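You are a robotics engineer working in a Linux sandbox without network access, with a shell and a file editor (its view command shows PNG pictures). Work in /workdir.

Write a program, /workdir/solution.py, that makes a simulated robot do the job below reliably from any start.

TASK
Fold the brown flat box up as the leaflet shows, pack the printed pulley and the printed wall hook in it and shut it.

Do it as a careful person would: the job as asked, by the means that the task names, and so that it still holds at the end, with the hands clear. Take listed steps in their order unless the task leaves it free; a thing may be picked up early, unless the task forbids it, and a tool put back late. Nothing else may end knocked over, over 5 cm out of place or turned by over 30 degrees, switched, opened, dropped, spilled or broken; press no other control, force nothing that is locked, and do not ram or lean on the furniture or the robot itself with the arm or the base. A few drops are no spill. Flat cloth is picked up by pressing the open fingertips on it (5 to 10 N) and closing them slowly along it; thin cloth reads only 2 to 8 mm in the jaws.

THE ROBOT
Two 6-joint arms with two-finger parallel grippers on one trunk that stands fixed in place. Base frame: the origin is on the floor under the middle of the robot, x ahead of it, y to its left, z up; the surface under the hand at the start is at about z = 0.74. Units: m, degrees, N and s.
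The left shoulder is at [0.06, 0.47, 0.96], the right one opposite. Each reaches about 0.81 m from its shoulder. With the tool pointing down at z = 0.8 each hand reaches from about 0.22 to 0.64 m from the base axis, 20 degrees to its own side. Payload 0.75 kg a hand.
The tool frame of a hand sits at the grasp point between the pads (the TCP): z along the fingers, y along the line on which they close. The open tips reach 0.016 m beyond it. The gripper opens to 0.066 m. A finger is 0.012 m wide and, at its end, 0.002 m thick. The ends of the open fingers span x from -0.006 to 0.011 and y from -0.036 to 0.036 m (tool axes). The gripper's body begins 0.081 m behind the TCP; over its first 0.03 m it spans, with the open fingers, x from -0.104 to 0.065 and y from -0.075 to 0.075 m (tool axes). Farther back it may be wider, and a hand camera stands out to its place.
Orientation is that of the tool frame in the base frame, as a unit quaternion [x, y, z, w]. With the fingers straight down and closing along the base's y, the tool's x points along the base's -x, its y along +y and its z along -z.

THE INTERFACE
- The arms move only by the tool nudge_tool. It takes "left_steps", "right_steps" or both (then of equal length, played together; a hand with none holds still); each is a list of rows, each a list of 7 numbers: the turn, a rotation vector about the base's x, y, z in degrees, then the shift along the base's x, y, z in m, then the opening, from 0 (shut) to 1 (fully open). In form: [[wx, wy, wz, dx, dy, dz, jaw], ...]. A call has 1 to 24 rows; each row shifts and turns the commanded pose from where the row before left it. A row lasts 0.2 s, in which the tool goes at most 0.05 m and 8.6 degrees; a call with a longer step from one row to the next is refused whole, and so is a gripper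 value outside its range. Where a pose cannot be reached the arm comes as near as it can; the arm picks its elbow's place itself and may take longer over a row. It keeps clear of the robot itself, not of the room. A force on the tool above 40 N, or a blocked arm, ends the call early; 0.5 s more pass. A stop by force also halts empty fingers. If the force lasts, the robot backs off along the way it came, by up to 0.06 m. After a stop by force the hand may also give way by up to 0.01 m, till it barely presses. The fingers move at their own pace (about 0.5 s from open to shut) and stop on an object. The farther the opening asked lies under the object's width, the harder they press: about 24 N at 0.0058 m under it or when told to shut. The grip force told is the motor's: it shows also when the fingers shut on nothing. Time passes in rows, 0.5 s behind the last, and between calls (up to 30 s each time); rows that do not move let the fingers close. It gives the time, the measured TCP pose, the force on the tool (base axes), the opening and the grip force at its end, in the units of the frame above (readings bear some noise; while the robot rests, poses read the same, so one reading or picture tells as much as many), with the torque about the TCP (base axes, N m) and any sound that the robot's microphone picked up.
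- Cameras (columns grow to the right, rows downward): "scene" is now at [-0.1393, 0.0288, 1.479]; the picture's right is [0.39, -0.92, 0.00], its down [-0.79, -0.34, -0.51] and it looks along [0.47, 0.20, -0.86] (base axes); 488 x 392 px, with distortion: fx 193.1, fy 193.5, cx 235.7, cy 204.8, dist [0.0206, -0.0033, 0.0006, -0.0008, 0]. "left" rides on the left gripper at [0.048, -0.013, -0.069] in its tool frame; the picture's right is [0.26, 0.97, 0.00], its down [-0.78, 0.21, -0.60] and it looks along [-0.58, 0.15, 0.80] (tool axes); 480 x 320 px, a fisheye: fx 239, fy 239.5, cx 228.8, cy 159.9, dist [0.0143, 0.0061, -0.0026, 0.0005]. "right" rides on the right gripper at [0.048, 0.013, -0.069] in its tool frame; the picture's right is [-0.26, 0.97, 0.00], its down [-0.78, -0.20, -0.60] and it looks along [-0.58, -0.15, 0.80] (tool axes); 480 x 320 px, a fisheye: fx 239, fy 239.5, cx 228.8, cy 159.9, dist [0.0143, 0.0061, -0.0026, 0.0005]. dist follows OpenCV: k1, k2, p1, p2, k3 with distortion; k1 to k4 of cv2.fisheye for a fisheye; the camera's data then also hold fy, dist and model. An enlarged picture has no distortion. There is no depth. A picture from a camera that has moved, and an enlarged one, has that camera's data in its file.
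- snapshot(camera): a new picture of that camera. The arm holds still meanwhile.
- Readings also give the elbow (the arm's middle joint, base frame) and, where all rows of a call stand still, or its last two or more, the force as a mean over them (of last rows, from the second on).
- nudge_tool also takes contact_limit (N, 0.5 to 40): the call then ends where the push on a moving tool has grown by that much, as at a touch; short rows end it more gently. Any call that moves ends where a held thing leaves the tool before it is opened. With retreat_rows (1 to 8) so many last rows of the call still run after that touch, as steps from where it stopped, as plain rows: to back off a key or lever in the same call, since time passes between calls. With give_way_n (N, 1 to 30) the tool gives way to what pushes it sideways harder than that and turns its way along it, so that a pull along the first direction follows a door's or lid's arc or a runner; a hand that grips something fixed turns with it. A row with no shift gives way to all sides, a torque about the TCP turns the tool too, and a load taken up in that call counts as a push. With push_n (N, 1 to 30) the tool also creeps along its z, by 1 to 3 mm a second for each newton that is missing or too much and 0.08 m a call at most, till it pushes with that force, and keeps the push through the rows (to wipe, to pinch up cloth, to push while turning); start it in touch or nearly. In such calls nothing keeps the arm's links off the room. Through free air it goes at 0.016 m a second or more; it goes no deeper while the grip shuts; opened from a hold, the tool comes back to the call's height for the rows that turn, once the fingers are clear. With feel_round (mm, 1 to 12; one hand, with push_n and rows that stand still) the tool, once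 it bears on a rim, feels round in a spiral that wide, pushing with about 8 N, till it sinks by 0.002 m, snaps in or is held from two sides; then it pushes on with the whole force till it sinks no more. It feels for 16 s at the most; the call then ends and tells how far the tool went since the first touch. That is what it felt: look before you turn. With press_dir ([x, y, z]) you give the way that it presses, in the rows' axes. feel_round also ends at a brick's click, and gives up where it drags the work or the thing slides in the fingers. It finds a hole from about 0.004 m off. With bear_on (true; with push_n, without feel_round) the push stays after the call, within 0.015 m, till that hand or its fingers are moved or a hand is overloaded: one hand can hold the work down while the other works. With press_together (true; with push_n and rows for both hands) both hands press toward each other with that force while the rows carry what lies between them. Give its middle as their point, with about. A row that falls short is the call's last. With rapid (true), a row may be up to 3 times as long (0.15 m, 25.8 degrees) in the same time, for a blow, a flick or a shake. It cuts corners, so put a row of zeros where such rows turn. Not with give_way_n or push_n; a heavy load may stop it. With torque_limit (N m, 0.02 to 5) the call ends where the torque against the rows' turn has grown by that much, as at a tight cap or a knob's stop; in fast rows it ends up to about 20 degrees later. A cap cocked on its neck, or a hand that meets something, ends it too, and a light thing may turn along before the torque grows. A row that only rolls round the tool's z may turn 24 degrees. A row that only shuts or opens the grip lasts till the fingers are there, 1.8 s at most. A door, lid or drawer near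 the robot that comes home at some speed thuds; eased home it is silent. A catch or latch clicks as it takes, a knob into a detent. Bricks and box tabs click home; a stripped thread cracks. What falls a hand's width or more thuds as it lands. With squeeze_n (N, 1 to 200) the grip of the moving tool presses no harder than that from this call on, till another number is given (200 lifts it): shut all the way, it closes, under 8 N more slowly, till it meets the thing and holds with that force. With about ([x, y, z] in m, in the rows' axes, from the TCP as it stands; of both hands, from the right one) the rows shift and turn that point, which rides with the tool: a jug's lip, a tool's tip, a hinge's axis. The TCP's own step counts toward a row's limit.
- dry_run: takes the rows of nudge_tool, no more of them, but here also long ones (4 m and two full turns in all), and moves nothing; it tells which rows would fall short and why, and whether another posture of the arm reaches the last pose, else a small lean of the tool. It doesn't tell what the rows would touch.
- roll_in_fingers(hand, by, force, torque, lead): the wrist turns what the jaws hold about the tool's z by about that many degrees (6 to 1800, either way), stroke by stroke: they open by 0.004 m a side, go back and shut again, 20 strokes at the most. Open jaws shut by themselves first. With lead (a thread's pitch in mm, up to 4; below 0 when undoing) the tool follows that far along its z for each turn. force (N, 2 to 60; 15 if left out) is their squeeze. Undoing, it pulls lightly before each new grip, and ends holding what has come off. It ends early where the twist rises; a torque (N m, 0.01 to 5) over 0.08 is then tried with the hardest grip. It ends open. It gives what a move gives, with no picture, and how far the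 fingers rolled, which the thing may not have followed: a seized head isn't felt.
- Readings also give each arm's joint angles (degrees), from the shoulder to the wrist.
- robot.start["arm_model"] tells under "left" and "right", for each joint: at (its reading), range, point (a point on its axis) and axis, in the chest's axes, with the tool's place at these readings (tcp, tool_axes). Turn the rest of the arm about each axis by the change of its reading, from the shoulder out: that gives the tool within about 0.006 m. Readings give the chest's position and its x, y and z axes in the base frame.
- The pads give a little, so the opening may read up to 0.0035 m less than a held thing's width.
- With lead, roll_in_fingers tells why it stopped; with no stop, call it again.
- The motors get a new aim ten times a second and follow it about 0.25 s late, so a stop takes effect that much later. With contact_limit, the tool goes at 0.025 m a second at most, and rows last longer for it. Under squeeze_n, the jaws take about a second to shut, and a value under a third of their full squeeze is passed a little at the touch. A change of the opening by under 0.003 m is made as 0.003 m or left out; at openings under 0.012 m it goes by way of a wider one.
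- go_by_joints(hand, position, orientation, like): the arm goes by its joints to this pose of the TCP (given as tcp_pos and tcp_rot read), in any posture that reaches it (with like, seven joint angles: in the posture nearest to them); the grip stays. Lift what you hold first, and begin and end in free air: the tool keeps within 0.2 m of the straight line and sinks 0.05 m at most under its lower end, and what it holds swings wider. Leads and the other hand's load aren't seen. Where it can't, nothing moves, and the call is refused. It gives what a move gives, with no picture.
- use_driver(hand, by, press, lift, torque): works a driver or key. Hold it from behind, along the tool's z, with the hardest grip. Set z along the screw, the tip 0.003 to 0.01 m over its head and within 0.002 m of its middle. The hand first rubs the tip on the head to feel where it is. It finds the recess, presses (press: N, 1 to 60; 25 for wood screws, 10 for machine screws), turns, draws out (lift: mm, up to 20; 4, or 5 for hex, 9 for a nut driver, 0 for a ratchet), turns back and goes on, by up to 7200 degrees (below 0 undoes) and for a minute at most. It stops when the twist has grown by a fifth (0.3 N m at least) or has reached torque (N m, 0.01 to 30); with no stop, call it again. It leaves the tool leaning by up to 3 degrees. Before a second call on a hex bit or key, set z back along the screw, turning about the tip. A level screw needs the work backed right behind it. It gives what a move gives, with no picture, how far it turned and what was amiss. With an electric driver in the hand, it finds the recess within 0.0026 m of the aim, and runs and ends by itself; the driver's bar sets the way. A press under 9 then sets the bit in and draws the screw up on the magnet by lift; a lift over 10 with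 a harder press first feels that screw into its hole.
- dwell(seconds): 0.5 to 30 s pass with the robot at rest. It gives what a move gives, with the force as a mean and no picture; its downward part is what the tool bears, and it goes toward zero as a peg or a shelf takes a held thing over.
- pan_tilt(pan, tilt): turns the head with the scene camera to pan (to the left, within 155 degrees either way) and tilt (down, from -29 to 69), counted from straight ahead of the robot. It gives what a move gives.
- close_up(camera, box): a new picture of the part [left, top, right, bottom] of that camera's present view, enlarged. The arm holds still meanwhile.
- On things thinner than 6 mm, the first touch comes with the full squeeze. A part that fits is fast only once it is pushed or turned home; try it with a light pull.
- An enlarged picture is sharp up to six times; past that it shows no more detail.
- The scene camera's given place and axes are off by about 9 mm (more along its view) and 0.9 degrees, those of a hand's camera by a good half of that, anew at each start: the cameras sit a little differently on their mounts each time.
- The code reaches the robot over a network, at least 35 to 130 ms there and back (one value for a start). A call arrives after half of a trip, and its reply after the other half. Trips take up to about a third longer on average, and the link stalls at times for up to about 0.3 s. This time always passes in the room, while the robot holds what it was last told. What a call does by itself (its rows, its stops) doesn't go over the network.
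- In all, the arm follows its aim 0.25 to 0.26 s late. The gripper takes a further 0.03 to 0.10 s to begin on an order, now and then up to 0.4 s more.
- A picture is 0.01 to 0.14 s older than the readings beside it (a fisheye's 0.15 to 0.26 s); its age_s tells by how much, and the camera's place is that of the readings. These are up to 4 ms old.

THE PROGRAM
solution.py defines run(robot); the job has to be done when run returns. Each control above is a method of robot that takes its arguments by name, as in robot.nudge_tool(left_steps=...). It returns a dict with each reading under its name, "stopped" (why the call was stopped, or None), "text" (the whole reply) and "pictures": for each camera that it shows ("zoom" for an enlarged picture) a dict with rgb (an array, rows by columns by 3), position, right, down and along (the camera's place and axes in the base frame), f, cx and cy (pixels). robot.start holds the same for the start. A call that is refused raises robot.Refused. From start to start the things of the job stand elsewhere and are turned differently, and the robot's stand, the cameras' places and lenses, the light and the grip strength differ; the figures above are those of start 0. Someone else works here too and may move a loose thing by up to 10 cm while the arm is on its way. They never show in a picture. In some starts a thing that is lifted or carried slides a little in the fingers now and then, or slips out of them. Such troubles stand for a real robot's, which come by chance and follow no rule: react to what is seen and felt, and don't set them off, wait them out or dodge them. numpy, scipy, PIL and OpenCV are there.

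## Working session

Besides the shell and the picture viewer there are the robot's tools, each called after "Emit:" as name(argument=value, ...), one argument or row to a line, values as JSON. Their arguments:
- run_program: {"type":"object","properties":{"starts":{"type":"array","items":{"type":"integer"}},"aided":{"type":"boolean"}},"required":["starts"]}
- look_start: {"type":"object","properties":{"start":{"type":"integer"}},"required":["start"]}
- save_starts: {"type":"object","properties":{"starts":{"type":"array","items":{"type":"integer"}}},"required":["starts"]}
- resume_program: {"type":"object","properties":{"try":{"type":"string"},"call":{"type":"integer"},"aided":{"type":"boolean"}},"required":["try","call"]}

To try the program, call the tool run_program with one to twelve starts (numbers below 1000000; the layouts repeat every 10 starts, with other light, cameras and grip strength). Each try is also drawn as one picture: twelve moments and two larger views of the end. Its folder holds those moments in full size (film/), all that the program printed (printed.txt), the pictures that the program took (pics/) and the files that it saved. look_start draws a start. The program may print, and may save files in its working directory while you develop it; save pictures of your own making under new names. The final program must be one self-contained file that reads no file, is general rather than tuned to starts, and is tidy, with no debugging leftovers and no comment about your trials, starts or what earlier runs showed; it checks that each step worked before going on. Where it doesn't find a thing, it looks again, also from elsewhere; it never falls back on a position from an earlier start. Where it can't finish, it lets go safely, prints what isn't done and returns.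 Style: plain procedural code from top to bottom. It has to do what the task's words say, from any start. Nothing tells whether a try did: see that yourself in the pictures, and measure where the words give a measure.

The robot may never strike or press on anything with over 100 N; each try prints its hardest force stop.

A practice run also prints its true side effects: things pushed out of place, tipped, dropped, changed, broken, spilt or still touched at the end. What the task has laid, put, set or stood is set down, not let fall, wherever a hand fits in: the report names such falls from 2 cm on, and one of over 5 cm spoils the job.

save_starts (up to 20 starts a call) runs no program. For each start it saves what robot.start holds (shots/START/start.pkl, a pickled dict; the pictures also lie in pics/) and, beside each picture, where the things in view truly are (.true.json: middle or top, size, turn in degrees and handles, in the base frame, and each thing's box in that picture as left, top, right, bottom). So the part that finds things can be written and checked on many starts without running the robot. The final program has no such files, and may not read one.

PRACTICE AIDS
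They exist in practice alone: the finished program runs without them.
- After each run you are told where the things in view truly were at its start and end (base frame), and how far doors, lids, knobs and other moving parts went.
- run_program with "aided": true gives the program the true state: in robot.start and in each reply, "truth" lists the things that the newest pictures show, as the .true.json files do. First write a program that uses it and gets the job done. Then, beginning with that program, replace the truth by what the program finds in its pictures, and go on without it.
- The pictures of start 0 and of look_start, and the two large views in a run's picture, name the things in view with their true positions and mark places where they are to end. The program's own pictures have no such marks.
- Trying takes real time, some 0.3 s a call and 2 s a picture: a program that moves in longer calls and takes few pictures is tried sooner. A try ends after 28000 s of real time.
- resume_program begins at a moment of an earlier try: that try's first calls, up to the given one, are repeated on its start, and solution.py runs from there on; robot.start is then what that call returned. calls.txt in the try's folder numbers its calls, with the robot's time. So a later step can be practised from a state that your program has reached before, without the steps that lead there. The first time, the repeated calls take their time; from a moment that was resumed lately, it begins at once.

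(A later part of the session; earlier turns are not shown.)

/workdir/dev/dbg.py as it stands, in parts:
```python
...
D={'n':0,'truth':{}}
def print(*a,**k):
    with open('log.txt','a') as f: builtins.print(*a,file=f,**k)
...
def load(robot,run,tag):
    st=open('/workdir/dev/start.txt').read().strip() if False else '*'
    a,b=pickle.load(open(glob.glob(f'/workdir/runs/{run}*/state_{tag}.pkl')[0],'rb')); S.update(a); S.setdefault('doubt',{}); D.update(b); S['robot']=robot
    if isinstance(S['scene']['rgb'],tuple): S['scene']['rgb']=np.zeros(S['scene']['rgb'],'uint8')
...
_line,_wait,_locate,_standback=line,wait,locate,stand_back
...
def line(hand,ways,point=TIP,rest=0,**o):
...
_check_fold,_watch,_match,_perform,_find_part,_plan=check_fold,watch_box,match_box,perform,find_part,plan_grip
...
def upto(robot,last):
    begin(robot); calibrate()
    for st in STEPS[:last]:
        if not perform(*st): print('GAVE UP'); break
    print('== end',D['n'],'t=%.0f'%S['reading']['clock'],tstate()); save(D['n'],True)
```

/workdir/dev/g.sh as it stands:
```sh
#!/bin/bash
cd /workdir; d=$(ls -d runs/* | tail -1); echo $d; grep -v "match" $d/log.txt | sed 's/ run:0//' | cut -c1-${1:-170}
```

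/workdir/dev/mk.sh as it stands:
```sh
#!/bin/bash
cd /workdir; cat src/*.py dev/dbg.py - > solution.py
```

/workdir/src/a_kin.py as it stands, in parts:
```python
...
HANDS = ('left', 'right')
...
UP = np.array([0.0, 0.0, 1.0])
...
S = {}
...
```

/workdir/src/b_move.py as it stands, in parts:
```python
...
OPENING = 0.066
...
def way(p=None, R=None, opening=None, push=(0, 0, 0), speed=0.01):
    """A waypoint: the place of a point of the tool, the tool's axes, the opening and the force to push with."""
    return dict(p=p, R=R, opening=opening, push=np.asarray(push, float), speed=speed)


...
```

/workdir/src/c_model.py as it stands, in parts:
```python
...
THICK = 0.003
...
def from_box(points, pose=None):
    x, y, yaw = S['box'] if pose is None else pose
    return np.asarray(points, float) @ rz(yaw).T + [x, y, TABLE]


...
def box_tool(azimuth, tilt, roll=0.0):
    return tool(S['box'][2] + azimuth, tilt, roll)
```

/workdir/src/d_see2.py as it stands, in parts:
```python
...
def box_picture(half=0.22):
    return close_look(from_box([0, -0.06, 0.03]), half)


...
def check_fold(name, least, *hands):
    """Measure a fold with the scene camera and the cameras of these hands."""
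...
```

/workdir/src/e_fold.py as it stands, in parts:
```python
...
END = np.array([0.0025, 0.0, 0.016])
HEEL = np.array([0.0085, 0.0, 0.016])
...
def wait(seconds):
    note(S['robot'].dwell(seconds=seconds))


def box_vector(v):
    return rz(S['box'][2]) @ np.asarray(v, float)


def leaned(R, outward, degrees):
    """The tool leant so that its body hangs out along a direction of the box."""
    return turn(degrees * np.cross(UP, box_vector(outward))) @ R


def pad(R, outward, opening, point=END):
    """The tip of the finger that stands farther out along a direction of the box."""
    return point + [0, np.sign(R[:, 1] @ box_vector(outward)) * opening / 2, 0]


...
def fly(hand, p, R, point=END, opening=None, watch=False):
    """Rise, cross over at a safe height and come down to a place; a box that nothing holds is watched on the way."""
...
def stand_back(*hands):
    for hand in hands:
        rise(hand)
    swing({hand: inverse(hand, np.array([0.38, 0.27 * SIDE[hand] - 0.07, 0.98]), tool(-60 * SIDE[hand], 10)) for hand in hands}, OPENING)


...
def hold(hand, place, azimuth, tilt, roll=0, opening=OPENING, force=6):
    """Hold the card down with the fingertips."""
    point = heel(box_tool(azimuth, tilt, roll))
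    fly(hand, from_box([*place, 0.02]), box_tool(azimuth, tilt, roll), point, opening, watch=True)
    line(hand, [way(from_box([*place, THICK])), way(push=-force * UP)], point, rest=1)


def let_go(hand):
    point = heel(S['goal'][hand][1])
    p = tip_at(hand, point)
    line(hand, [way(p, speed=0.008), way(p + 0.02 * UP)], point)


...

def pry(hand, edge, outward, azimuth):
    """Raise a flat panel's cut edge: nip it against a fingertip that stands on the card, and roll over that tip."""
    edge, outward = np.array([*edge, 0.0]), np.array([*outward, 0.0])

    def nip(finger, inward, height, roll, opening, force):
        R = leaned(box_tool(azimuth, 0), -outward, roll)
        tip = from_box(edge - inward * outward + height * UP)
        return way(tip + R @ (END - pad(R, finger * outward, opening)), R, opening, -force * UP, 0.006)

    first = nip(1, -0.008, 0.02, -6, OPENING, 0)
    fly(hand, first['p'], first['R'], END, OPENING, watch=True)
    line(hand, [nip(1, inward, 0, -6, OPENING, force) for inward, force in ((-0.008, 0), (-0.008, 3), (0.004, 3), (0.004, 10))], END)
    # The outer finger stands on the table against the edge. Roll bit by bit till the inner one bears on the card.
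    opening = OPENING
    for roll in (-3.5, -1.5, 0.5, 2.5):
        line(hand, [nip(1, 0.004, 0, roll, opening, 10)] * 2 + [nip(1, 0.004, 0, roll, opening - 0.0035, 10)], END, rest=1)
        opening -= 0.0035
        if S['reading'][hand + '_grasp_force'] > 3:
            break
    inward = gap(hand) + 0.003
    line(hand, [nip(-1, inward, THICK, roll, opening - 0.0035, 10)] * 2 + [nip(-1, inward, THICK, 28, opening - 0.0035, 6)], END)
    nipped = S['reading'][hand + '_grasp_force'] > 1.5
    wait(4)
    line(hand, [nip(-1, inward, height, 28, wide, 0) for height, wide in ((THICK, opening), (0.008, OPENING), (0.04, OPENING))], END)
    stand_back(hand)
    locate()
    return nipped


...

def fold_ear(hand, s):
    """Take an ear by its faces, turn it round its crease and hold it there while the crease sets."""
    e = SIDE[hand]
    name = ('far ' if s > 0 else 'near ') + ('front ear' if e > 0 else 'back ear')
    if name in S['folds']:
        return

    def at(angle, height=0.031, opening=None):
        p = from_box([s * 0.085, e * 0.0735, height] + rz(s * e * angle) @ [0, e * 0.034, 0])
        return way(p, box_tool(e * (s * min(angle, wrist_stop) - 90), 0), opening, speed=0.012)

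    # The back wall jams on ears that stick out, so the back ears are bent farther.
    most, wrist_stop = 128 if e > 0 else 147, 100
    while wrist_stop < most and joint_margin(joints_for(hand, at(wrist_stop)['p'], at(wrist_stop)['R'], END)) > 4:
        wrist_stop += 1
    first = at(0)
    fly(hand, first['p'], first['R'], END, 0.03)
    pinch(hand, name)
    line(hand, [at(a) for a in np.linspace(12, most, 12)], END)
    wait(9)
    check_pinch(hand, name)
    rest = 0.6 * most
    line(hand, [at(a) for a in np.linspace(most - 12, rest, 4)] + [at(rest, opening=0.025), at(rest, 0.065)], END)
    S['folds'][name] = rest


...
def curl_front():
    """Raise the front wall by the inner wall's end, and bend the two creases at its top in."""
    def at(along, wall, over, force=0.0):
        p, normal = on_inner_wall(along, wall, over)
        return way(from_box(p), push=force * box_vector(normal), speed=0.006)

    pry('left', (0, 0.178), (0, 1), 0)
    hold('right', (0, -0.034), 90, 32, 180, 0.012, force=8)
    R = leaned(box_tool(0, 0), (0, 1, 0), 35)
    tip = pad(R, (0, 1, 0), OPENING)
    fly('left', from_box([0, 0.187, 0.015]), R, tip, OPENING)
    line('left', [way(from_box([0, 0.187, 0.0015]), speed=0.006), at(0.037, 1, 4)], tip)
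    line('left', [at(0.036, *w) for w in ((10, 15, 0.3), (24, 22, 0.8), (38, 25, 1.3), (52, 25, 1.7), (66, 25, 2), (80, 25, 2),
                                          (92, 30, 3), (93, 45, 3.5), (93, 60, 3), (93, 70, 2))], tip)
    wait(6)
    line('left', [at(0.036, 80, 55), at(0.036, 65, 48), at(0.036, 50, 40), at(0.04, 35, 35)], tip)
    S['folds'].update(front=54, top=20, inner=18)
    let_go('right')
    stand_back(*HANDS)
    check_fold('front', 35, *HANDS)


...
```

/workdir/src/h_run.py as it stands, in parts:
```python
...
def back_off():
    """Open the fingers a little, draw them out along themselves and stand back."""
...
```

```bash
cd /workdir; for d in $(ls -d runs/* | tail -3); do echo $d; grep -E "pry:1[1-9]|pry:2[01]|located|!" $d/log.txt | cut -c1-120 | sed 's/None box.*//'; done
```

```text
runs/078_start4
41 located [0.478 0.035 -10.987] 
56 located [0.448 -0.046 -12.153] 
71 located [0.441 -0.053 -12.134] 
76 pry:11 r [-104 -55 2] e [-12 -0 -1] F [-12 -18 27] g66/1 box [5 -2 2] 0/0 sN=0.0
77 pry:15 r [-104 -55 1] e [-11 0 -1] F [-7 -4 21] g65/5 box [4 -2 1] 0/0 sN=0.1
78 pry:20 r [-94 -52 17] e [-7 3 0] F [-13 -14 16] g57/0 box [8 -0 1] 0/0 sN=0.2
83 located [0.448 -0.054 -12.652] 
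84 located [0.448 -0.054 -12.660] 
99 located [0.419 -0.055 -11.930] 
104 pry:11 r [100 -56 4] e [8 -1 0] F [19 16 21] g66/0 box [5 -1 2] -0/0 sF=0.1
105 pry:15 r [100 -57 2] e [6 -2 0] F [-7 -12 18] g64/2 box [5 -1 2] -0/0 sF=0.1
106 pry:15 r [99 -57 2] e [4 -2 1] F [-12 -17 22] g62/6 box [4 -1 1] -0/0 sF=0.1
107 pry:20 r [92 -58 16] e [3 -3 0] F [9 12 4] g55/0 box [2 -2 1] -0/0 sF=0.5
112 located [0.415 -0.053 -12.141] 
113 located [0.415 -0.053 -12.138] 
128 located [0.428 0.082 -0.345] 
133 pry:11 l [1 155 1] e [1 14 -2] F [-12 16 28] g66/1 box [3 -3 2] 0/0 T=-0.1 I=0.1
134 pry:15 l [1 155 0] e [1 12 -1] F [-5 10 21] g66/8 box [3 -3 2] 0/0 T=0.2 I=0.1
135 pry:20 l [4 142 16] e [4 6 -1] F [-10 15 17] g57/0 box [5 -8 1] -1/0 T=0.9 I=0.1
140 located [0.428 0.072 -0.609] 
runs/078_start5
41 located [0.453 -0.067 -18.812] 
56 located [0.449 -0.054 -13.203] 
61 pry:11 r [-104 -54 4] e [-12 1 1] F [-6 -2 29] g66/0 box [2 -2 2] 0/0 sN=0.0
62 pry:15 r [-104 -54 3] e [-10 1 1] F [-6 -1 22] g65/6 box [2 -2 1] 0/0 sN=0.1
   ! 63 ['stopped in row 4 (right hand): the force on the tool passed its limit at 40 N (the readings are from after the
runs/078_start9
41 located [0.426 -0.054 14.568] 
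56 located [0.447 -0.062 -5.930] 
71 located [0.447 -0.058 -10.432] 
76 pry:11 r [-105 -54 3] e [-13 1 -1] F [-8 -2 30] g66/0 box [-5 -1 2] 0/0 sN=0.1
77 pry:15 r [-105 -54 1] e [-11 1 -1] F [-6 -2 20] g65/5 box [-5 -1 1] 0/0 sN=0.1
   ! 78 ['stopped in row 4 (right hand): the force on the tool passed its limit at 40 N (the readings are from after the
```

```bash
cd /workdir; dev/mk.sh <<'E'
def edge_lift(hand, edge, outward, azimuth, tilt, lean, force):
    edge, outward = np.array([*edge, 0.0]), np.array([*outward, 0.0])
    R = leaned(box_tool(azimuth, tilt), outward, lean)
    tip = pad(R, outward, OPENING, HEEL)
    push=-force*box_vector(outward)
    line(hand, [way(from_box(edge+0.01*outward+0.02*UP),R,OPENING),way(from_box(edge+0.01*outward), speed=0.006), way(from_box(edge), push=push, speed=0.004)], tip,rest=1)
    line(hand, [way(from_box(edge+0.008*UP), push=push, speed=0.003)], tip,rest=1)
    line(hand, [way(from_box(edge+0.012*outward+0.008*UP))], tip)
def run(robot):
    load(robot,'075_start3',57); D['ang']='sN'; D['quiet']=('fly','stand_back','let_go','rise')
    hold('left', (0.0, 0.05), -90, 30,force=8)
    fly('right',from_box([-0.11,-0.045,0.03]),box_tool(90,20),END,OPENING)
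    for tilt,lean,f in ((22,18,5),(22,8,5),(10,0,5),(0,0,5),(0,10,5),(0,25,5)):
        print('###',tilt,lean,f)
        edge_lift('right',(-0.129,-0.045),(-1,0),90,tilt,lean,f)
E
```

```text
(no output)
```

Emit:
resume_program(
  try="075_start3",
  call=57,
  aided=true,
)

```text
start 3: the program ran to its end; ended at 132 s after 25 calls; force stops 0; side effects: print box is still touched; picture: runs/079_start3/film.png
truly, at the start (base frame, m): brown flat box middle [0.462, -0.088, 0.741], turned 173.0 degrees; printed pulley middle [0.556, 0.155, 0.749], turned 78.0 degrees; brown flat box inside top [0.462, -0.089, 0.743], turned 173.0 degrees; printed wall hook middle [0.621, -0.204, 0.749], turned -94.0 degrees; brown flat box lid middle [0.437, -0.282, 0.741], turned to 0.0 degrees (shut 90.0, open 0.0); brown flat box right lid wing middle [0.342, -0.273, 0.741], turned to 0.0 degrees (shut 90.0, open 0.0); brown flat box right front ear middle [0.37, 0.027, 0.741], turned to -0.0 degrees (shut 90.0, open 0.0); brown flat box back wall middle [0.449, -0.188, 0.741], turned to -0.0 degrees (shut 90.0, open 0.0); brown flat box lid flap middle [0.426, -0.373, 0.741], turned to 0.0 degrees (shut 90.0, open 0.0); brown flat box right back ear middle [0.345, -0.174, 0.741], turned to 0.0 degrees (shut 90.0, open 0.0); brown flat box left lid wing middle [0.532, -0.297, 0.741], turned to 0.0 degrees (shut 90.0, open 0.0); brown flat box inner wall middle [0.482, 0.066, 0.741], turned to 0.0 degrees (shut 90.0, open 0.0); brown flat box wall top middle [0.478, 0.039, 0.741], turned to 0.0 degrees (shut 90.0, open 0.0); brown flat box left back ear middle [0.554, -0.2, 0.741], turned to 0.0 degrees (shut 90.0, open 0.0); brown flat box front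 wall middle [0.475, 0.012, 0.741], turned to -0.0 degrees (shut 90.0, open 0.0); brown flat box right side middle [0.357, -0.074, 0.741], turned to -0.0 degrees (shut 90.0, open 0.0)
truly, at the end (base frame, m): brown flat box middle [0.441, -0.063, 0.741], turned 172.0 degrees; printed pulley middle [0.556, 0.155, 0.749], turned 78.0 degrees; brown flat box inside top [0.44, -0.065, 0.743], turned 172.0 degrees; printed wall hook middle [0.621, -0.204, 0.749], turned -94.0 degrees; brown flat box right side middle [0.336, -0.048, 0.742], turned to 0.6 degrees (shut 90.0, open 0.0); brown flat box front wall middle [0.455, 0.037, 0.741], turned to 0.0 degrees (shut 90.0, open 0.0); brown flat box right back ear middle [0.322, -0.147, 0.742], turned to 0.1 degrees (shut 90.0, open 0.0); brown flat box wall top middle [0.459, 0.064, 0.742], turned to -0.0 degrees (shut 90.0, open 0.0); brown flat box inner wall middle [0.463, 0.091, 0.742], turned to -0.0 degrees (shut 90.0, open 0.0); brown flat box left front ear middle [0.56, 0.023, 0.742], turned to 0.0 degrees (shut 90.0, open 0.0); brown flat box left side middle [0.545, -0.078, 0.742], turned to 0.2 degrees (shut 90.0, open 0.0); brown flat box right front ear middle [0.351, 0.054, 0.742], turned to 0.0 degrees (shut 90.0, open 0.0); brown flat box back wall middle [0.426, -0.163, 0.741], turned to 0.0 degrees (shut 90.0, open 0.0); brown flat box right lid wing middle [0.318, -0.247, 0.742], turned to 0.1 degrees (shut 90.0, open 0.0); brown flat box left back ear middle [0.531, -0.177, 0.742], turned to 0.2 degrees (shut 90.0, open 0.0); brown flat box lid middle [0.413, -0.257, 0.741], turned to -0.0 degrees (shut 90.0, open 0.0)
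truly, parts that move: brown flat box lid turns from 90 (shut) to 0 (open) degrees: 0 at the start, -0.1 to 0 on the way, -0 at the end; brown flat box right lid wing turns from 90 (shut) to 0 (open) degrees: 0 at the start, 0 to 0.1 on the way, 0.1 at the end; brown flat box right front ear turns from 90 (shut) to 0 (open) degrees: -0 at the start, -0 to -0 on the way, 0 at the end; brown flat box back wall turns from 90 (shut) to 0 (open) degrees: -0 at the start, -0 to 0.1 on the way, 0 at the end; brown flat box lid flap turns from 90 (shut) to 0 (open) degrees: 0 at the start, 0 to 0.2 on the way, 0.2 at the end; brown flat box right back ear turns from 90 (shut) to 0 (open) degrees: 0 at the start, 0 to 0.1 on the way, 0.1 at the end; brown flat box left lid wing turns from 90 (shut) to 0 (open) degrees: 0 at the start, 0 to 0.1 on the way, 0.1 at the end; brown flat box inner wall turns from 90 (shut) to 0 (open) degrees: 0 at the start, 0 to 0 on the way, -0 at the end
```

```bash
cd /workdir; dev/g.sh 150
```

```text
runs/079_start3
62 hold:4 l [1 50 3] e [1 -0 -0] F [14 -8 20] g66/0 box [-4 -6 1] -0/0 sN=0.1
### 22 18 5
65 edge_lift:5 r [-129 -44 1] e [0 1 1] F [-13 -13 10] g66/0 box [-4 -6 1] -0/0 sN=0.0
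66 edge_lift:6 r [-128 -44 6] e [1 1 -2] F [-2 7 -13] g66/0 box [-3 -5 1] -0/0 sN=6.8
67 edge_lift:7 r [-138 -46 8] e [3 -1 -0] F [6 11 -8] g66/0 box [-3 -5 1] -0/0 sN=0.2
### 22 8 5
68 edge_lift:5 r [-128 -44 1] e [1 1 1] F [-15 -13 7] g66/0 box [-3 -5 1] -0/0 sN=-0.0
69 edge_lift:6 r [-128 -44 6] e [1 1 -2] F [-1 5 -13] g66/0 box [-3 -5 1] 1/0 sN=6.1
70 edge_lift:7 r [-139 -45 8] e [2 -0 0] F [6 9 -10] g66/0 box [-3 -5 1] 1/0 sN=0.3
### 10 0 5
71 edge_lift:5 r [-128 -44 2] e [1 1 2] F [-14 -12 6] g66/0 box [-3 -5 1] 1/0 sN=0.3
72 edge_lift:6 r [-119 -47 8] e [10 -2 0] F [0 3 -8] g66/0 box [-3 -5 1] 1/0 sN=1.3
73 edge_lift:7 r [-140 -46 6] e [1 -1 -2] F [9 13 -8] g66/0 box [-3 -5 1] 1/0 sN=1.3
### 0 0 5
74 edge_lift:5 r [-128 -45 2] e [1 -0 2] F [-16 -17 9] g66/0 box [-3 -5 1] 1/0 sN=1.2
75 edge_lift:6 r [-119 -49 8] e [10 -4 -0] F [1 3 -8] g66/0 box [-3 -5 1] 1/0 sN=1.3
76 edge_lift:7 r [-141 -46 4] e [0 -1 -4] F [9 16 -7] g66/0 box [-3 -5 1] 1/0 sN=1.3
### 0 10 5
77 edge_lift:5 r [-127 -46 1] e [2 -1 1] F [-13 -14 5] g66/0 box [-3 -5 1] 1/0 sN=1.1
78 edge_lift:6 r [-127 -46 5] e [2 -1 -3] F [-5 1 -10] g66/0 box [-3 -5 1] 1/0 sN=6.8
79 edge_lift:7 r [-142 -46 4] e [-1 -1 -4] F [7 16 -8] g66/0 box [-3 -5 1] 1/0 sN=0.2
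### 0 25 5
80 edge_lift:5 r [-127 -45 1] e [2 0 1] F [-11 -17 7] g66/0 box [-3 -5 1] 1/0 sN=0.2
81 edge_lift:6 r [-127 -44 5] e [2 1 -3] F [-2 11 -11] g66/0 box [-2 -5 1] 1/0 sN=5.4
82 edge_lift:7 r [-141 -46 5] e [-0 -1 -3] F [4 10 -8] g66/0 box [-2 -5 1] 1/0 sN=0.6
```

```bash
cd /workdir; python3 - <<'E'
s=open('src/e_fold.py').read()
old=s[s.index('def pry('):s.index('def fold_ear(')]
new='''def pry(hand, edge, outward, R, tip):
    """Press a fingertip against a flat panel's cut edge, lift the edge by friction till it keeps a bend, and get under it."""
    def at(inward, height, force=0.0, down=0.0, speed=0.004):
        return way(from_box(np.r_[edge, height] - inward * outward), push=-force * box_vector(outward) - down * UP, speed=speed)

    fly(hand, at(-0.011, 0.015)['p'], R, tip, OPENING)
    line(hand, [at(-0.011, 0), at(-0.009, 0, 0, 1.5), at(0, 0, 5, 1.5), at(0, 0, 5)], tip, rest=1)
    line(hand, [at(0, 0.008, 5, speed=0.003), at(0.002, 0.016, 5), at(0.006, 0.024, 5)], tip)
    wait(4)
    line(hand, [at(0.002, 0.016, 2), at(-0.012, 0.014), at(-0.009, 0.001)], tip)


def fold_side(s):
    """With the left hand on the bottom, the right one pushes a side over and holds it there while the crease sets."""
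    name, outward = ('far' if s > 0 else 'near') + ' side', np.array([s, 0.0, 0])
    R = leaned(box_tool(90, 22 if s < 0 else 28), outward, 18 if s < 0 else 12)
    tip = pad(R, outward, OPENING, HEEL)

    def arc(angle, force):
        along, normal = (np.cos(np.radians(a)) * outward + np.sin(np.radians(a)) * UP for a in (angle, angle + 90))
        return way(from_box([s * 0.0815, -0.045, THICK / 2] + 0.0385 * along - 0.0015 * normal), push=force * box_vector(normal))

    hold('left', (0 if s < 0 else -0.015, 0.05), -90, 30, force=8)
    pry('right', (s * 0.129, -0.045), outward, R, tip)
    line('right', [arc(2, 0)] + [arc(a, min(a / 25, 3)) for a in np.linspace(15, 135, 9)], tip, rest=1)
    wait(8)
    line('right', [arc(a, 0) for a in (120, 100, 80, 61)], tip)
    S['folds'][name] = 81
    let_go('left')
    stand_back(*HANDS)
    check_fold(name, 62, *HANDS)


'''
s=s.replace(old,new)
s=s.replace('''    pry('left', (0, 0.178), (0, 1), 0)
    hold('right', (0, -0.034), 90, 32, 180, 0.012, force=8)
    R = leaned(box_tool(0, 0), (0, 1, 0), 35)
    tip = pad(R, (0, 1, 0), OPENING)
    fly('left', from_box([0, 0.187, 0.015]), R, tip, OPENING)
    line('left', [way(from_box([0, 0.187, 0.0015]), speed=0.006), at(0.037, 1, 4)], tip)
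''','''    hold('right', (0, -0.034), 90, 32, 180, 0.012, force=8)
    R = leaned(box_tool(0, 0), (0, 1, 0), 35)
    tip = pad(R, (0, 1, 0), OPENING)
    pry('left', (0, 0.178), np.array([0, 1.0, 0]), R, tip)
    line('left', [at(0.037, 1, 4)], tip)
''')
open('src/e_fold.py','w').write(s)
E
dev/mk.sh <<'E'
def run(robot):
    upto(robot,5)
E
```

```text
(no output)
```

Emit:
run_program(
  starts=[5,9,4],
  aided=true,
)

```text
start 5: the program ran to its end; ended at 291 s after 166 calls; force stops 0; side effects: none; picture: runs/080_start5/film.png
truly, at the start (base frame, m): brown flat box middle [0.454, -0.07, 0.741], turned 161.0 degrees; printed pulley middle [0.663, 0.123, 0.749], turned 110.0 degrees; brown flat box inside top [0.453, -0.071, 0.743], turned 161.0 degrees; printed wall hook middle [0.657, -0.12, 0.749], turned -115.0 degrees; planet gear middle [0.41, 0.772, 0.752], turned 112.0 degrees; planet gear middle [0.385, 0.695, 0.752], turned 101.0 degrees; ring gear middle [0.56, 0.715, 0.748], turned -90.0 degrees; sun gear middle [0.385, 0.535, 0.769], turned -83.0 degrees; gear set base middle [0.535, 0.54, 0.763], turned -90.0 degrees; pin cap middle [0.375, 0.455, 0.746], turned 90.0 degrees; folded teal t-shirt middle [0.392, -0.515, 0.771], turned -89.0 degrees; folded teal t-shirt middle [0.395, -0.511, 0.75], turned -91.0 degrees; pin cap middle [0.375, 0.4, 0.746], turned 90.0 degrees; gear crank middle [0.445, 0.372, 0.754], turned -90.0 degrees
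truly, at the end (base frame, m): brown flat box middle [0.449, -0.059, 0.741], turned 170.0 degrees; printed pulley middle [0.663, 0.123, 0.749], turned 110.0 degrees; brown flat box inside top [0.449, -0.061, 0.743], turned 170.0 degrees; printed wall hook middle [0.657, -0.12, 0.749], turned -115.0 degrees; brown flat box lid flap middle [0.401, -0.342, 0.742], turned to 0.3 degrees (shut 90.0, open 0.0); brown flat box lid middle [0.416, -0.253, 0.741], turned to -0.0 degrees (shut 90.0, open 0.0); brown flat box right lid wing middle [0.322, -0.24, 0.742], turned to 0.2 degrees (shut 90.0, open 0.0); pin cap middle [0.375, 0.345, 0.746], turned 90.0 degrees; brown flat box inner wall middle [0.475, 0.094, 0.742], turned to 0.1 degrees (shut 90.0, open 0.0); brown flat box right front ear middle [0.362, 0.059, 0.742], turned to 0.2 degrees (shut 90.0, open 0.0); folded teal t-shirt middle [0.392, -0.515, 0.771], turned -89.0 degrees; brown flat box left lid wing middle [0.51, -0.272, 0.742], turned to 0.1 degrees (shut 90.0, open 0.0); brown flat box wall top middle [0.471, 0.067, 0.742], turned to -0.1 degrees (shut 90.0, open 0.0); folded teal t-shirt middle [0.395, -0.511, 0.75], turned -91.0 degrees; gear crank middle [0.445, 0.372, 0.754], turned -90.0 degrees; brown flat box front wall middle [0.466, 0.04, 0.742], turned to 0.2 degrees (shut 90.0, open 0.0)
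truly, parts that move: brown flat box lid flap turns from 90 (shut) to 0 (open) degrees: 0 at the start, 0 to 0.3 on the way, 0.3 at the end; brown flat box left lid wing turns from 90 (shut) to 0 (open) degrees: 0 at the start, 0 to 0.2 on the way, 0.1 at the end; brown flat box lid turns from 90 (shut) to 0 (open) degrees: 0 at the start, 0 to 0.1 on the way, -0 at the end; brown flat box right lid wing turns from 90 (shut) to 0 (open) degrees: 0 at the start, 0 to 0.2 on the way, 0.2 at the end; brown flat box right front ear turns from 90 (shut) to 0 (open) degrees: -0 at the start, -0 to 0.2 on the way, 0.2 at the end; brown flat box right side turns from 90 (shut) to 0 (open) degrees: 0 at the start, 0 to 1.3 on the way, 0 at the end; brown flat box wall top turns from 90 (shut) to 0 (open) degrees: -0 at the start, -0.1 to -0 on the way, -0.1 at the end; brown flat box inner wall turns from 90 (shut) to 0 (open) degrees: 0 at the start, 0 to 0.2 on the way, 0.1 at the end

start 9: the program ran to its end; ended at 363 s after 203 calls; force stops 0; side effects: none; picture: runs/080_start9/film.png
truly, at the start (base frame, m): brown flat box middle [0.421, -0.054, 0.741], turned -165.0 degrees; printed pulley middle [0.597, 0.15, 0.749], turned 81.0 degrees; brown flat box inside top [0.422, -0.055, 0.743], turned -165.0 degrees; printed wall hook middle [0.649, -0.184, 0.749], turned -116.0 degrees; brown flat box inner wall middle [0.382, 0.096, 0.741], turned to 0.0 degrees (shut 90.0, open 0.0); brown flat box wall top middle [0.389, 0.07, 0.741], turned to -0.0 degrees (shut 90.0, open 0.0); brown flat box front wall middle [0.396, 0.044, 0.741], turned to -0.0 degrees (shut 90.0, open 0.0); brown flat box right front ear middle [0.293, 0.019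, 0.741], turned to -0.0 degrees (shut 90.0, open 0.0); brown flat box left front ear middle [0.498, 0.072, 0.741], turned to -0.0 degrees (shut 90.0, open 0.0); brown flat box right side middle [0.319, -0.08, 0.741], turned to -0.0 degrees (shut 90.0, open 0.0); folded teal t-shirt middle [0.392, -0.515, 0.771], turned -89.0 degrees; brown flat box left side middle [0.524, -0.027, 0.741], turned to -0.0 degrees (shut 90.0, open 0.0); pin cap middle [0.375, 0.345, 0.746], turned 90.0 degrees; folded teal t-shirt middle [0.395, -0.511, 0.75], turned -91.0 degrees; gear crank middle [0.445, 0.372, 0.754], turned -90.0 degrees; brown flat box back wall middle [0.447, -0.151, 0.741], turned to -0.0 degrees (shut 90.0, open 0.0)
truly, at the end (base frame, m): brown flat box middle [0.409, -0.065, 0.741], turned 163.0 degrees; printed pulley middle [0.597, 0.15, 0.749], turned 81.0 degrees; brown flat box inside top [0.409, -0.066, 0.743], turned 163.0 degrees; printed wall hook middle [0.649, -0.184, 0.749], turned -116.0 degrees; brown flat box lid flap middle [0.324, -0.339, 0.742], turned to 0.2 degrees (shut 90.0, open 0.0); brown flat box left lid wing middle [0.441, -0.283, 0.742], turned to 0.3 degrees (shut 90.0, open 0.0); brown flat box lid middle [0.351, -0.252, 0.741], turned to 0.0 degrees (shut 90.0, open 0.0); brown flat box right front ear middle [0.354, 0.06, 0.764], turned to -0.7 degrees (shut 90.0, open 0.0); folded teal t-shirt middle [0.392, -0.515, 0.771], turned -89.0 degrees; pin cap middle [0.375, 0.345, 0.746], turned 90.0 degrees; brown flat box inner wall middle [0.455, 0.083, 0.742], turned to 0.1 degrees (shut 90.0, open 0.0); folded teal t-shirt middle [0.395, -0.511, 0.75], turned -91.0 degrees; brown flat box wall top middle [0.447, 0.058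, 0.742], turned to -0.1 degrees (shut 90.0, open 0.0); brown flat box right lid wing middle [0.259, -0.227, 0.742], turned to 0.2 degrees (shut 90.0, open 0.0); gear crank middle [0.445, 0.372, 0.754], turned -90.0 degrees; brown flat box front wall middle [0.439, 0.031, 0.742], turned to 0.1 degrees (shut 90.0, open 0.0)
truly, parts that move: brown flat box inner wall turns from 90 (shut) to 0 (open) degrees: 0 at the start, 0 to 0.3 on the way, 0.1 at the end; brown flat box wall top turns from 90 (shut) to 0 (open) degrees: -0 at the start, -0.2 to -0 on the way, -0.1 at the end; brown flat box front wall turns from 90 (shut) to 0 (open) degrees: -0 at the start, -0 to 0.2 on the way, 0.1 at the end; brown flat box right front ear turns from 90 (shut) to 0 (open) degrees: -0 at the start, -5.8 to 0.1 on the way, -0.7 at the end; brown flat box left front ear turns from 90 (shut) to 0 (open) degrees: -0 at the start, -0 to -0 on the way, 0 at the end; brown flat box right side turns from 90 (shut) to 0 (open) degrees: -0 at the start, -0 to 122.1 on the way, 71 at the end; brown flat box left side turns from 90 (shut) to 0 (open) degrees: -0 at the start, -0 to 14.6 on the way, 0 at the end; brown flat box back wall turns from 90 (shut) to 0 (open) degrees: -0 at the start, -0.1 to -0 on the way, -0 at the end

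start 4: the program ran to its end; ended at 296 s after 166 calls; force stops 0; side effects: none; picture: runs/080_start4/film.png
truly, at the start (base frame, m): brown flat box middle [0.482, 0.033, 0.741], turned 169.0 degrees; printed pulley middle [0.671, 0.122, 0.749], turned 100.0 degrees; brown flat box inside top [0.482, 0.031, 0.743], turned 169.0 degrees; printed wall hook middle [0.617, -0.157, 0.749], turned -114.0 degrees; brown flat box right lid wing middle [0.351, -0.145, 0.741], turned to 0.0 degrees (shut 90.0, open 0.0); planet gear middle [0.385, 0.695, 0.752], turned 101.0 degrees; brown flat box right back ear middle [0.359, -0.046, 0.741], turned to 0.0 degrees (shut 90.0, open 0.0); planet gear middle [0.41, 0.772, 0.752], turned 112.0 degrees; brown flat box lid middle [0.445, -0.16, 0.741], turned to 0.0 degrees (shut 90.0, open 0.0); brown flat box back wall middle [0.463, -0.066, 0.741], turned to -0.0 degrees (shut 90.0, open 0.0); brown flat box lid flap middle [0.428, -0.249, 0.741], turned to 0.0 degrees (shut 90.0, open 0.0); sun gear middle [0.385, 0.535, 0.769], turned -83.0 degrees; brown flat box right side middle [0.378, 0.053, 0.741], turned to -0.0 degrees (shut 90.0, open 0.0); brown flat box left lid wing middle [0.538, -0.181, 0.741], turned to 0.0 degrees (shut 90.0, open 0.0); ring gear middle [0.56, 0.715, 0.748], turned -90.0 degrees; brown flat box left back ear middle [0.567, -0.085, 0.741], turned to 0.0 degrees (shut 90.0, open 0.0)
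truly, at the end (base frame, m): brown flat box middle [0.452, -0.057, 0.742], turned 170.0 degrees; printed pulley middle [0.671, 0.122, 0.749], turned 100.0 degrees; brown flat box inside top [0.452, -0.058, 0.743], turned 170.0 degrees; printed wall hook middle [0.617, -0.157, 0.749], turned -114.0 degrees; brown flat box lid flap middle [0.401, -0.339, 0.742], turned to 0.1 degrees (shut 90.0, open 0.0); brown flat box lid middle [0.417, -0.25, 0.741], turned to 0.0 degrees (shut 90.0, open 0.0); brown flat box right lid wing middle [0.323, -0.236, 0.742], turned to 0.1 degrees (shut 90.0, open 0.0); pin cap middle [0.375, 0.345, 0.746], turned 90.0 degrees; brown flat box right front ear middle [0.366, 0.063, 0.742], turned to 0.1 degrees (shut 90.0, open 0.0); folded teal t-shirt middle [0.392, -0.515, 0.771], turned -89.0 degrees; brown flat box inner wall middle [0.479, 0.096, 0.742], turned to 0.1 degrees (shut 90.0, open 0.0); brown flat box left lid wing middle [0.51, -0.27, 0.742], turned to 0.2 degrees (shut 90.0, open 0.0); brown flat box wall top middle [0.475, 0.069, 0.742], turned to -0.1 degrees (shut 90.0, open 0.0); folded teal t-shirt middle [0.395, -0.511, 0.75], turned -91.0 degrees; gear crank middle [0.445, 0.372, 0.754], turned -90.0 degrees; brown flat box front wall middle [0.47, 0.042, 0.742], turned to 0.2 degrees (shut 90.0, open 0.0)
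truly, parts that move: brown flat box right lid wing turns from 90 (shut) to 0 (open) degrees: 0 at the start, 0 to 0.1 on the way, 0.1 at the end; brown flat box right back ear turns from 90 (shut) to 0 (open) degrees: 0 at the start, 0 to 0 on the way, 0 at the end; brown flat box lid turns from 90 (shut) to 0 (open) degrees: 0 at the start, -0.1 to 0 on the way, 0 at the end; brown flat box back wall turns from 90 (shut) to 0 (open) degrees: -0 at the start, -0 to -0 on the way, -0 at the end; brown flat box lid flap turns from 90 (shut) to 0 (open) degrees: 0 at the start, 0 to 0.2 on the way, 0.1 at the end; brown flat box right side turns from 90 (shut) to 0 (open) degrees: -0 at the start, -0 to 0.9 on the way, 0 at the end; brown flat box left lid wing turns from 90 (shut) to 0 (open) degrees: 0 at the start, 0 to 0.2 on the way, 0.2 at the end; brown flat box left back ear turns from 90 (shut) to 0 (open) degrees: 0 at the start, 0 to 0.1 on the way, 0.1 at the end
```

```bash
cd /workdir; for d in $(ls -d runs/* | tail -3); do echo $d; grep -E "pry:|curl_front|located|!|Try|== end" $d/log.txt | cut -c1-120 | sed 's/None box.*//'; done
```

```text
runs/080_start4
41 located [0.478 0.035 -11.079] 
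56 located [0.449 -0.046 -12.125] 
71 located [0.440 -0.054 -12.009] 
79 pry:6 r [-127 -46 1] e [2 -1 1] F [-4 -6 -5] g66/0 box [5 -1 1] 0/0
80 pry:7 r [-116 -46 26] e [7 -1 2] F [-1 -2 -8] g66/0 box [5 -1 1] 0/0
82 pry:9 r [-138 -44 1] e [-0 1 0] F [-4 -9 8] g66/0 box [5 -2 1] 0/0
Trying to fold the near side up: the near side stands at only 3 degrees.
95 located [0.442 -0.055 -11.752] 
103 pry:6 r [-127 -44 2] e [2 1 2] F [-4 -0 -6] g66/0 box [5 -1 1] 1/0
104 pry:7 r [-116 -45 25] e [7 -0 1] F [-1 -2 -9] g66/0 box [5 -1 1] 1/0
106 pry:9 r [-139 -44 1] e [-1 1 0] F [-3 -10 8] g66/0 box [5 -1 1] 1/0
Trying to fold the near side up: the near side stands at only 1 degrees.
119 located [0.443 -0.055 -11.538] 
127 pry:6 r [-126 -43 2] e [3 2 2] F [-5 0 -3] g66/0 box [6 -0 1] 1/0
128 pry:7 r [-115 -45 25] e [8 -0 1] F [-1 -2 -9] g66/0 box [6 -0 1] 1/0
130 pry:9 r [-138 -44 1] e [-0 1 -0] F [-4 -12 10] g66/0 box [6 -0 1] 1/0
Trying to fold the near side up: the near side stands at only 3 degrees.
143 located [0.445 -0.055 -10.837] 
151 pry:6 r [-125 -44 2] e [4 1 2] F [-3 3 -4] g66/0 box [6 -0 1] 1/0
152 pry:7 r [-117 -45 25] e [6 0 1] F [-1 -2 -8] g66/0 box [6 -0 1] 1/0
154 pry:9 r [-138 -44 1] e [-0 1 -0] F [-4 -9 8] g66/0 box [6 -0 1] 1/0
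Trying to fold the near side up: the near side stands at only 2 degrees.
== end 166 t=296 box [7 -1 2] 1/0
runs/080_start5
41 located [0.453 -0.067 -18.883] 
56 located [0.449 -0.054 -13.309] 
64 pry:6 r [-128 -44 2] e [1 1 2] F [-6 -3 -4] g66/0 box [3 -2 1] 0/0
65 pry:7 r [-116 -47 25] e [7 -2 1] F [-1 -3 -9] g66/0 box [3 -2 1] 0/0
67 pry:9 r [-138 -44 2] e [-0 1 1] F [-3 -7 6] g66/0 box [3 -2 1] 0/0
Trying to fold the near side up: the near side stands at only 7 degrees.
80 located [0.451 -0.055 -12.673] 
95 located [0.440 -0.054 -11.986] 
103 pry:6 r [-128 -44 2] e [1 1 2] F [-6 -2 -7] g66/0 box [3 -1 1] 1/0
104 pry:7 r [-116 -47 25] e [7 -2 1] F [-0 -2 -9] g66/0 box [3 -2 1] 1/0
106 pry:9 r [-139 -45 2] e [-1 0 1] F [-5 -13 12] g66/0 box [3 -2 1] 1/0
Trying to fold the near side up: the near side stands at only 4 degrees.
119 located [0.443 -0.055 -11.237] 
127 pry:6 r [-127 -45 2] e [2 0 2] F [-5 -6 -3] g66/0 box [3 -2 1] 0/0
128 pry:7 r [-116 -46 25] e [7 -1 1] F [-1 -3 -8] g66/0 box [3 -2 1] 0/0
130 pry:9 r [-139 -46 2] e [-1 -1 1] F [-6 -13 13] g66/0 box [3 -2 1] 0/0
Trying to fold the near side up: the near side stands at only 6 degrees.
143 located [0.445 -0.056 -10.675] 
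151 pry:6 r [-128 -44 2] e [1 1 2] F [-6 -8 -4] g66/0 box [3 -2 1] 1/0
152 pry:7 r [-116 -46 24] e [7 -1 0] F [-1 -4 -8] g66/0 box [3 -2 1] 1/0
154 pry:9 r [-139 -44 2] e [-1 1 1] F [-6 -13 17] g66/0 box [3 -2 1] 1/0
Trying to fold the near side up: the near side stands at only 10 degrees.
== end 166 t=291 box [4 -2 1] 1/0
runs/080_start9
41 located [0.426 -0.054 14.546] 
56 located [0.448 -0.063 -5.897] 
71 located [0.447 -0.057 -10.211] 
79 pry:6 r [-127 -45 1] e [2 0 1] F [-3 -4 -5] g66/1 box [-4 -0 1] 0/0
80 pry:7 r [-117 -46 26] e [6 -1 2] F [-1 -1 -8] g66/0 box [-4 -1 1] 0/0
82 pry:9 r [-138 -44 1] e [-0 1 -0] F [-3 -8 7] g66/0 box [-4 -1 1] 0/0
93 located [0.453 -0.058 -8.988] 
108 located [0.422 -0.055 -10.373] 
116 pry:6 r [131 -45 -0] e [2 -0 -0] F [21 10 -4] g66/0 box [-4 -0 1] -1/0
117 pry:7 r [125 -50 12] e [2 -5 -12] F [23 12 -12] g66/0 box [-7 -3 1] -2/0 sF=15
119 pry:9 r [140 -44 1] e [2 1 -0] F [4 2 5] g66/0 box [-7 -3 1] -2/0 sF=0
Trying to fold the far side up: the far side stands at only 0 degrees.
132 located [0.420 -0.058 -12.278] 
140 pry:6 r [130 -44 -0] e [1 1 -0] F [-1 -7 -4] g66/0 box [-5 -1 1] 0/0
141 pry:7 r [119 -46 14] e [-4 -1 -10] F [14 12 -8] g66/0 box [-8 -3 1] -2/0
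143 pry:9 r [140 -45 1] e [2 0 0] F [4 3 4] g66/0 box [-8 -3 1] -2/0
Trying to fold the far side up: the far side stands at only 0 degrees.
156 located [0.418 -0.061 -13.717] 
164 pry:6 r [131 -44 -0] e [2 1 -0] F [12 5 -6] g66/0 box [-4 -1 1] -0/0
165 pry:7 r [113 -43 15] e [-10 2 -9] F [14 13 -8] g66/0 box [-6 -4 1] -2/0
167 pry:9 r [139 -45 0] e [1 0 -1] F [3 2 4] g66/0 box [-6 -4 1] -1/0
Trying to fold the far side up: the far side stands at only 0 degrees.
180 located [0.416 -0.063 -15.584] 
188 pry:6 r [130 -44 -0] e [1 1 -0] F [16 8 -4] g66/0 box [-5 -1 1] -0/0
189 pry:7 r [113 -43 15] e [-10 2 -9] F [13 13 -8] g66/0 box [-7 -3 1] -1/0
191 pry:9 r [139 -45 0] e [1 0 -1] F [3 1 5] g66/0 box [-7 -3 1] -1/0
Trying to fold the far side up: the far side stands at only -2 degrees.
== end 203 t=363 box [-7 -4 1] -1/0 sN=71
```

```bash
cd /workdir; dev/mk.sh <<'E'
def edge_lift(hand, edge, outward, azimuth, tilt, lean, force, down, z0=0):
    edge, outward = np.array([*edge, 0.0]), np.array([*outward, 0.0])
    R = leaned(box_tool(azimuth, tilt), outward, lean)
    tip = pad(R, outward, OPENING, HEEL)
    push=-force*box_vector(outward)-down*UP
    line(hand, [way(from_box(edge+0.011*outward+0.02*UP),R,OPENING),way(from_box(edge+0.011*outward+z0*UP), speed=0.006), way(from_box(edge+z0*UP), push=push, speed=0.004)], tip,rest=1)
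    line(hand, [way(from_box(edge+0.004*UP), push=push, speed=0.003)], tip)
    line(hand, [way(from_box(edge+0.010*UP), push=push, speed=0.003)], tip)
    _line(hand, [way(from_box(edge+0.012*outward+0.008*UP))], tip)
def run(robot):
    load(robot,'080_start4',71); D['ang']='sN'; D['quiet']=('fly','stand_back','let_go','rise')
    hold('left', (0.0, 0.05), -90, 30,force=8)
    fly('right',from_box([-0.11,-0.045,0.03]),box_tool(90,20),END,OPENING)
    for a in ((22,18,5,0),(22,18,5,1.5),(22,18,2.5,1),(0,18,5,1),(0,18,2.5,1),(0,35,4,1),(22,35,4,1),(22,18,5,0,-0.003)):
        print('###',a)
        edge_lift('right',(-0.129,-0.045),(-1,0),90,*a)
E
```

```text
(no output)
```

Emit:
resume_program(
  try="080_start4",
  call=71,
  aided=true,
)

```text
start 4: the program ran to its end; ended at 166 s after 39 calls; force stops 0; side effects: print box is still touched; picture: runs/081_start4/film.png
truly, at the start (base frame, m): brown flat box middle [0.482, 0.033, 0.741], turned 169.0 degrees; printed pulley middle [0.671, 0.122, 0.749], turned 100.0 degrees; brown flat box inside top [0.482, 0.031, 0.743], turned 169.0 degrees; printed wall hook middle [0.617, -0.157, 0.749], turned -114.0 degrees; brown flat box right lid wing middle [0.351, -0.145, 0.741], turned to 0.0 degrees (shut 90.0, open 0.0); planet gear middle [0.385, 0.695, 0.752], turned 101.0 degrees; brown flat box right back ear middle [0.359, -0.046, 0.741], turned to 0.0 degrees (shut 90.0, open 0.0); planet gear middle [0.41, 0.772, 0.752], turned 112.0 degrees; brown flat box lid middle [0.445, -0.16, 0.741], turned to 0.0 degrees (shut 90.0, open 0.0); brown flat box back wall middle [0.463, -0.066, 0.741], turned to -0.0 degrees (shut 90.0, open 0.0); brown flat box lid flap middle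 [0.428, -0.249, 0.741], turned to 0.0 degrees (shut 90.0, open 0.0); sun gear middle [0.385, 0.535, 0.769], turned -83.0 degrees; brown flat box right side middle [0.378, 0.053, 0.741], turned to -0.0 degrees (shut 90.0, open 0.0); brown flat box left lid wing middle [0.538, -0.181, 0.741], turned to 0.0 degrees (shut 90.0, open 0.0); ring gear middle [0.56, 0.715, 0.748], turned -90.0 degrees; brown flat box left back ear middle [0.567, -0.085, 0.741], turned to 0.0 degrees (shut 90.0, open 0.0)
truly, at the end (base frame, m): brown flat box middle [0.447, -0.057, 0.741], turned 169.0 degrees; printed pulley middle [0.671, 0.122, 0.749], turned 100.0 degrees; brown flat box inside top [0.446, -0.059, 0.743], turned 169.0 degrees; printed wall hook middle [0.617, -0.157, 0.749], turned -114.0 degrees; brown flat box right side middle [0.343, -0.036, 0.741], turned to 0.0 degrees (shut 90.0, open 0.0); brown flat box front wall middle [0.467, 0.042, 0.742], turned to 0.2 degrees (shut 90.0, open 0.0); brown flat box right back ear middle [0.324, -0.134, 0.742], turned to 0.0 degrees (shut 90.0, open 0.0); brown flat box wall top middle [0.472, 0.069, 0.742], turned to -0.1 degrees (shut 90.0, open 0.0); brown flat box inner wall middle [0.477, 0.095, 0.742], turned to 0.1 degrees (shut 90.0, open 0.0); brown flat box right front ear middle [0.364, 0.064, 0.742], turned to 0.0 degrees (shut 90.0, open 0.0); brown flat box left side middle [0.55, -0.078, 0.742], turned to 0.1 degrees (shut 90.0, open 0.0); brown flat box left front ear middle [0.57, 0.023, 0.742], turned to 0.1 degrees (shut 90.0, open 0.0); brown flat box back wall middle [0.427, -0.156, 0.741], turned to 0.0 degrees (shut 90.0, open 0.0); brown flat box right lid wing middle [0.314, -0.234, 0.742], turned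 to 0.1 degrees (shut 90.0, open 0.0); brown flat box left back ear middle [0.531, -0.176, 0.742], turned to 0.1 degrees (shut 90.0, open 0.0); brown flat box lid middle [0.408, -0.249, 0.741], turned to -0.0 degrees (shut 90.0, open 0.0)
truly, parts that move: brown flat box right lid wing turns from 90 (shut) to 0 (open) degrees: 0 at the start, 0 to 0.1 on the way, 0.1 at the end; brown flat box right back ear turns from 90 (shut) to 0 (open) degrees: 0 at the start, 0 to 0 on the way, 0 at the end; brown flat box lid turns from 90 (shut) to 0 (open) degrees: 0 at the start, 0 to 0 on the way, -0 at the end; brown flat box back wall turns from 90 (shut) to 0 (open) degrees: -0 at the start, -0 to -0 on the way, 0 at the end; brown flat box lid flap turns from 90 (shut) to 0 (open) degrees: 0 at the start, 0 to 0.2 on the way, 0.2 at the end; brown flat box right side turns from 90 (shut) to 0 (open) degrees: -0 at the start, -0 to 7.2 on the way, 0 at the end; brown flat box left lid wing turns from 90 (shut) to 0 (open) degrees: 0 at the start, 0 to 0.2 on the way, 0.2 at the end; brown flat box left back ear turns from 90 (shut) to 0 (open) degrees: 0 at the start, 0 to 0.1 on the way, 0.1 at the end
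```

```bash
cd /workdir; dev/g.sh 150 | sed 's/edge_lift//; s/g66.*\/0 / /'
```

```text
runs/081_start4
76 hold:4 l [-2 50 1] e [-2 -0 -2] F [-20 10 20] g65/0 box [4 -1 1] 0/0 sN=0.0
### (22, 18, 5, 0)
79 :5 r [-127 -45 1] e [2 -0 1] F [-8 -15 9]  sN=-0.0
80 :6 r [-127 -45 2] e [2 -0 -2] F [-2 4 -8]  sN=1.7
81 :7 r [-126 -45 7] e [3 0 -3] F [-1 11 -12]  sN=7.2
### (22, 18, 5, 1.5)
83 :5 r [-133 -42 1] e [-4 3 1] F [-15 -12 14]  sN=0.3
84 :6 r [-126 -45 1] e [3 -0 -3] F [-1 5 -7]  sN=0.5
85 :7 r [-126 -45 6] e [3 -0 -4] F [1 12 -13]  sN=5.6
### (22, 18, 2.5, 1)
87 :5 r [-135 -42 1] e [-6 3 1] F [-14 -13 16]  sN=0.6
88 :6 r [-126 -45 1] e [3 0 -3] F [1 3 -9]  sN=1.1
89 :7 r [-125 -45 7] e [4 -0 -3] F [2 4 -9]  sN=1.0
### (0, 18, 5, 1)
91 :5 r [-126 -43 0] e [3 2 0] F [-8 -15 9]  sN=1.0
92 :6 r [-126 -44 1] e [3 1 -3] F [-5 -1 -9]  sN=1.3
93 :7 r [-121 -46 7] e [8 -1 -3] F [1 1 -9]  sN=0.9
### (0, 18, 2.5, 1)
95 :5 r [-133 -43 0] e [-4 2 0] F [-11 -16 11]  sN=0.9
96 :6 r [-126 -45 1] e [3 -0 -3] F [2 12 -9]  sN=1.3
97 :7 r [-125 -44 8] e [4 1 -2] F [1 8 -8]  sN=1.3
### (0, 35, 4, 1)
99 :5 r [-134 -44 1] e [-5 1 1] F [-13 -13 13]  sN=1.3
100 :6 r [-125 -46 1] e [4 -1 -3] F [-1 2 -8]  sN=1.0
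101 :7 r [-123 -47 7] e [6 -2 -3] F [1 7 -9]  sN=1.3
### (22, 35, 4, 1)
103 :5 r [-135 -41 1] e [-6 4 1] F [-13 -13 15]  sN=1.3
104 :6 r [-126 -45 2] e [3 -0 -2] F [-2 7 -11]  sN=1.3
105 :7 r [-123 -46 9] e [6 -1 -1] F [2 11 -10]  sN=1.0
### (22, 18, 5, 0, -0.003)
107 :5 r [-130 -40 0] e [-1 5 3] F [-11 -12 12]  sN=1.0
108 :6 r [-125 -43 3] e [4 2 -1] F [0 10 -13]  sN=3.7
109 :7 r [-124 -43 9] e [5 2 -1] F [3 12 -11]  sN=0.8
```

```bash
cd /workdir; dev/mk.sh <<'E'
def pry1(hand, edge, outward, azimuth, roll, N, shut):
    edge, outward = np.array([*edge, 0.0]), np.array([*outward, 0.0])
    def nip(inward, height, roll, opening, force):
        R = leaned(box_tool(azimuth, 0), -outward, roll)
        inner = from_box(edge - inward * outward + height * UP)
        return way(inner + R @ (END - pad(R, -outward, opening)), R, opening, -force * UP, 0.008)
    first = nip(0.060, 0.02, roll, OPENING, 0)
    fly(hand, first['p'], first['R'], END, OPENING)
    line(hand, [nip(0.060, 0.004, roll, OPENING, 0), nip(0.060, 0.004, roll, OPENING, N)], END, rest=1)
    line(hand, [nip(0.058, 0.004, roll, shut, N)] * 3, END)
    line(hand, [nip(0.058, 0.004, 4, shut, N)], END)
    line(hand, [nip(0.058, 0.004, 10, shut, N)], END)
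    _line(hand, [nip(0.057, 0.004, 8, OPENING, 0), nip(0.057, 0.04, 8, OPENING, 0)], END)
    stand_back(hand); S['box']=_match([box_picture()])[0]
def run(robot):
    load(robot,'074_start4',119); D['ang']='sF'; D['quiet']=('fly','stand_back','let_go','rise')
    for a in ((-2,13,0.053),(-3.5,13,0.053),(-0.5,13,0.053),(-2,13,0.049),(-5,13,0.051)):
        print('###',a)
        try: pry1('right',(0.129,-0.055),(1,0),90,*a)
        except Failed as e: print(e); back_off()
E
grep -n "located" runs/074_start4/log.txt | sed -n 6,10p | cut -c1-80
```

```text
47:119 located [0.427 -0.054 -12.889] None box [4 -2 2] -0/0 sN=80 t=178
55:130 located [0.423 -0.051 -13.203] None box [4 -1 1] 0/0 sN=80 t=197
63:141 located [0.416 -0.048 -13.537] None box [4 -2 1] 1/0 sN=79 t=216
71:152 located [0.412 -0.046 -14.343] None box [3 -1 1] 0/0 sN=79 sF=2 t=235
83:171 located [0.408 -0.048 -16.003] None box [4 -1 1] 0/0 sN=79 sF=76 t=268
```

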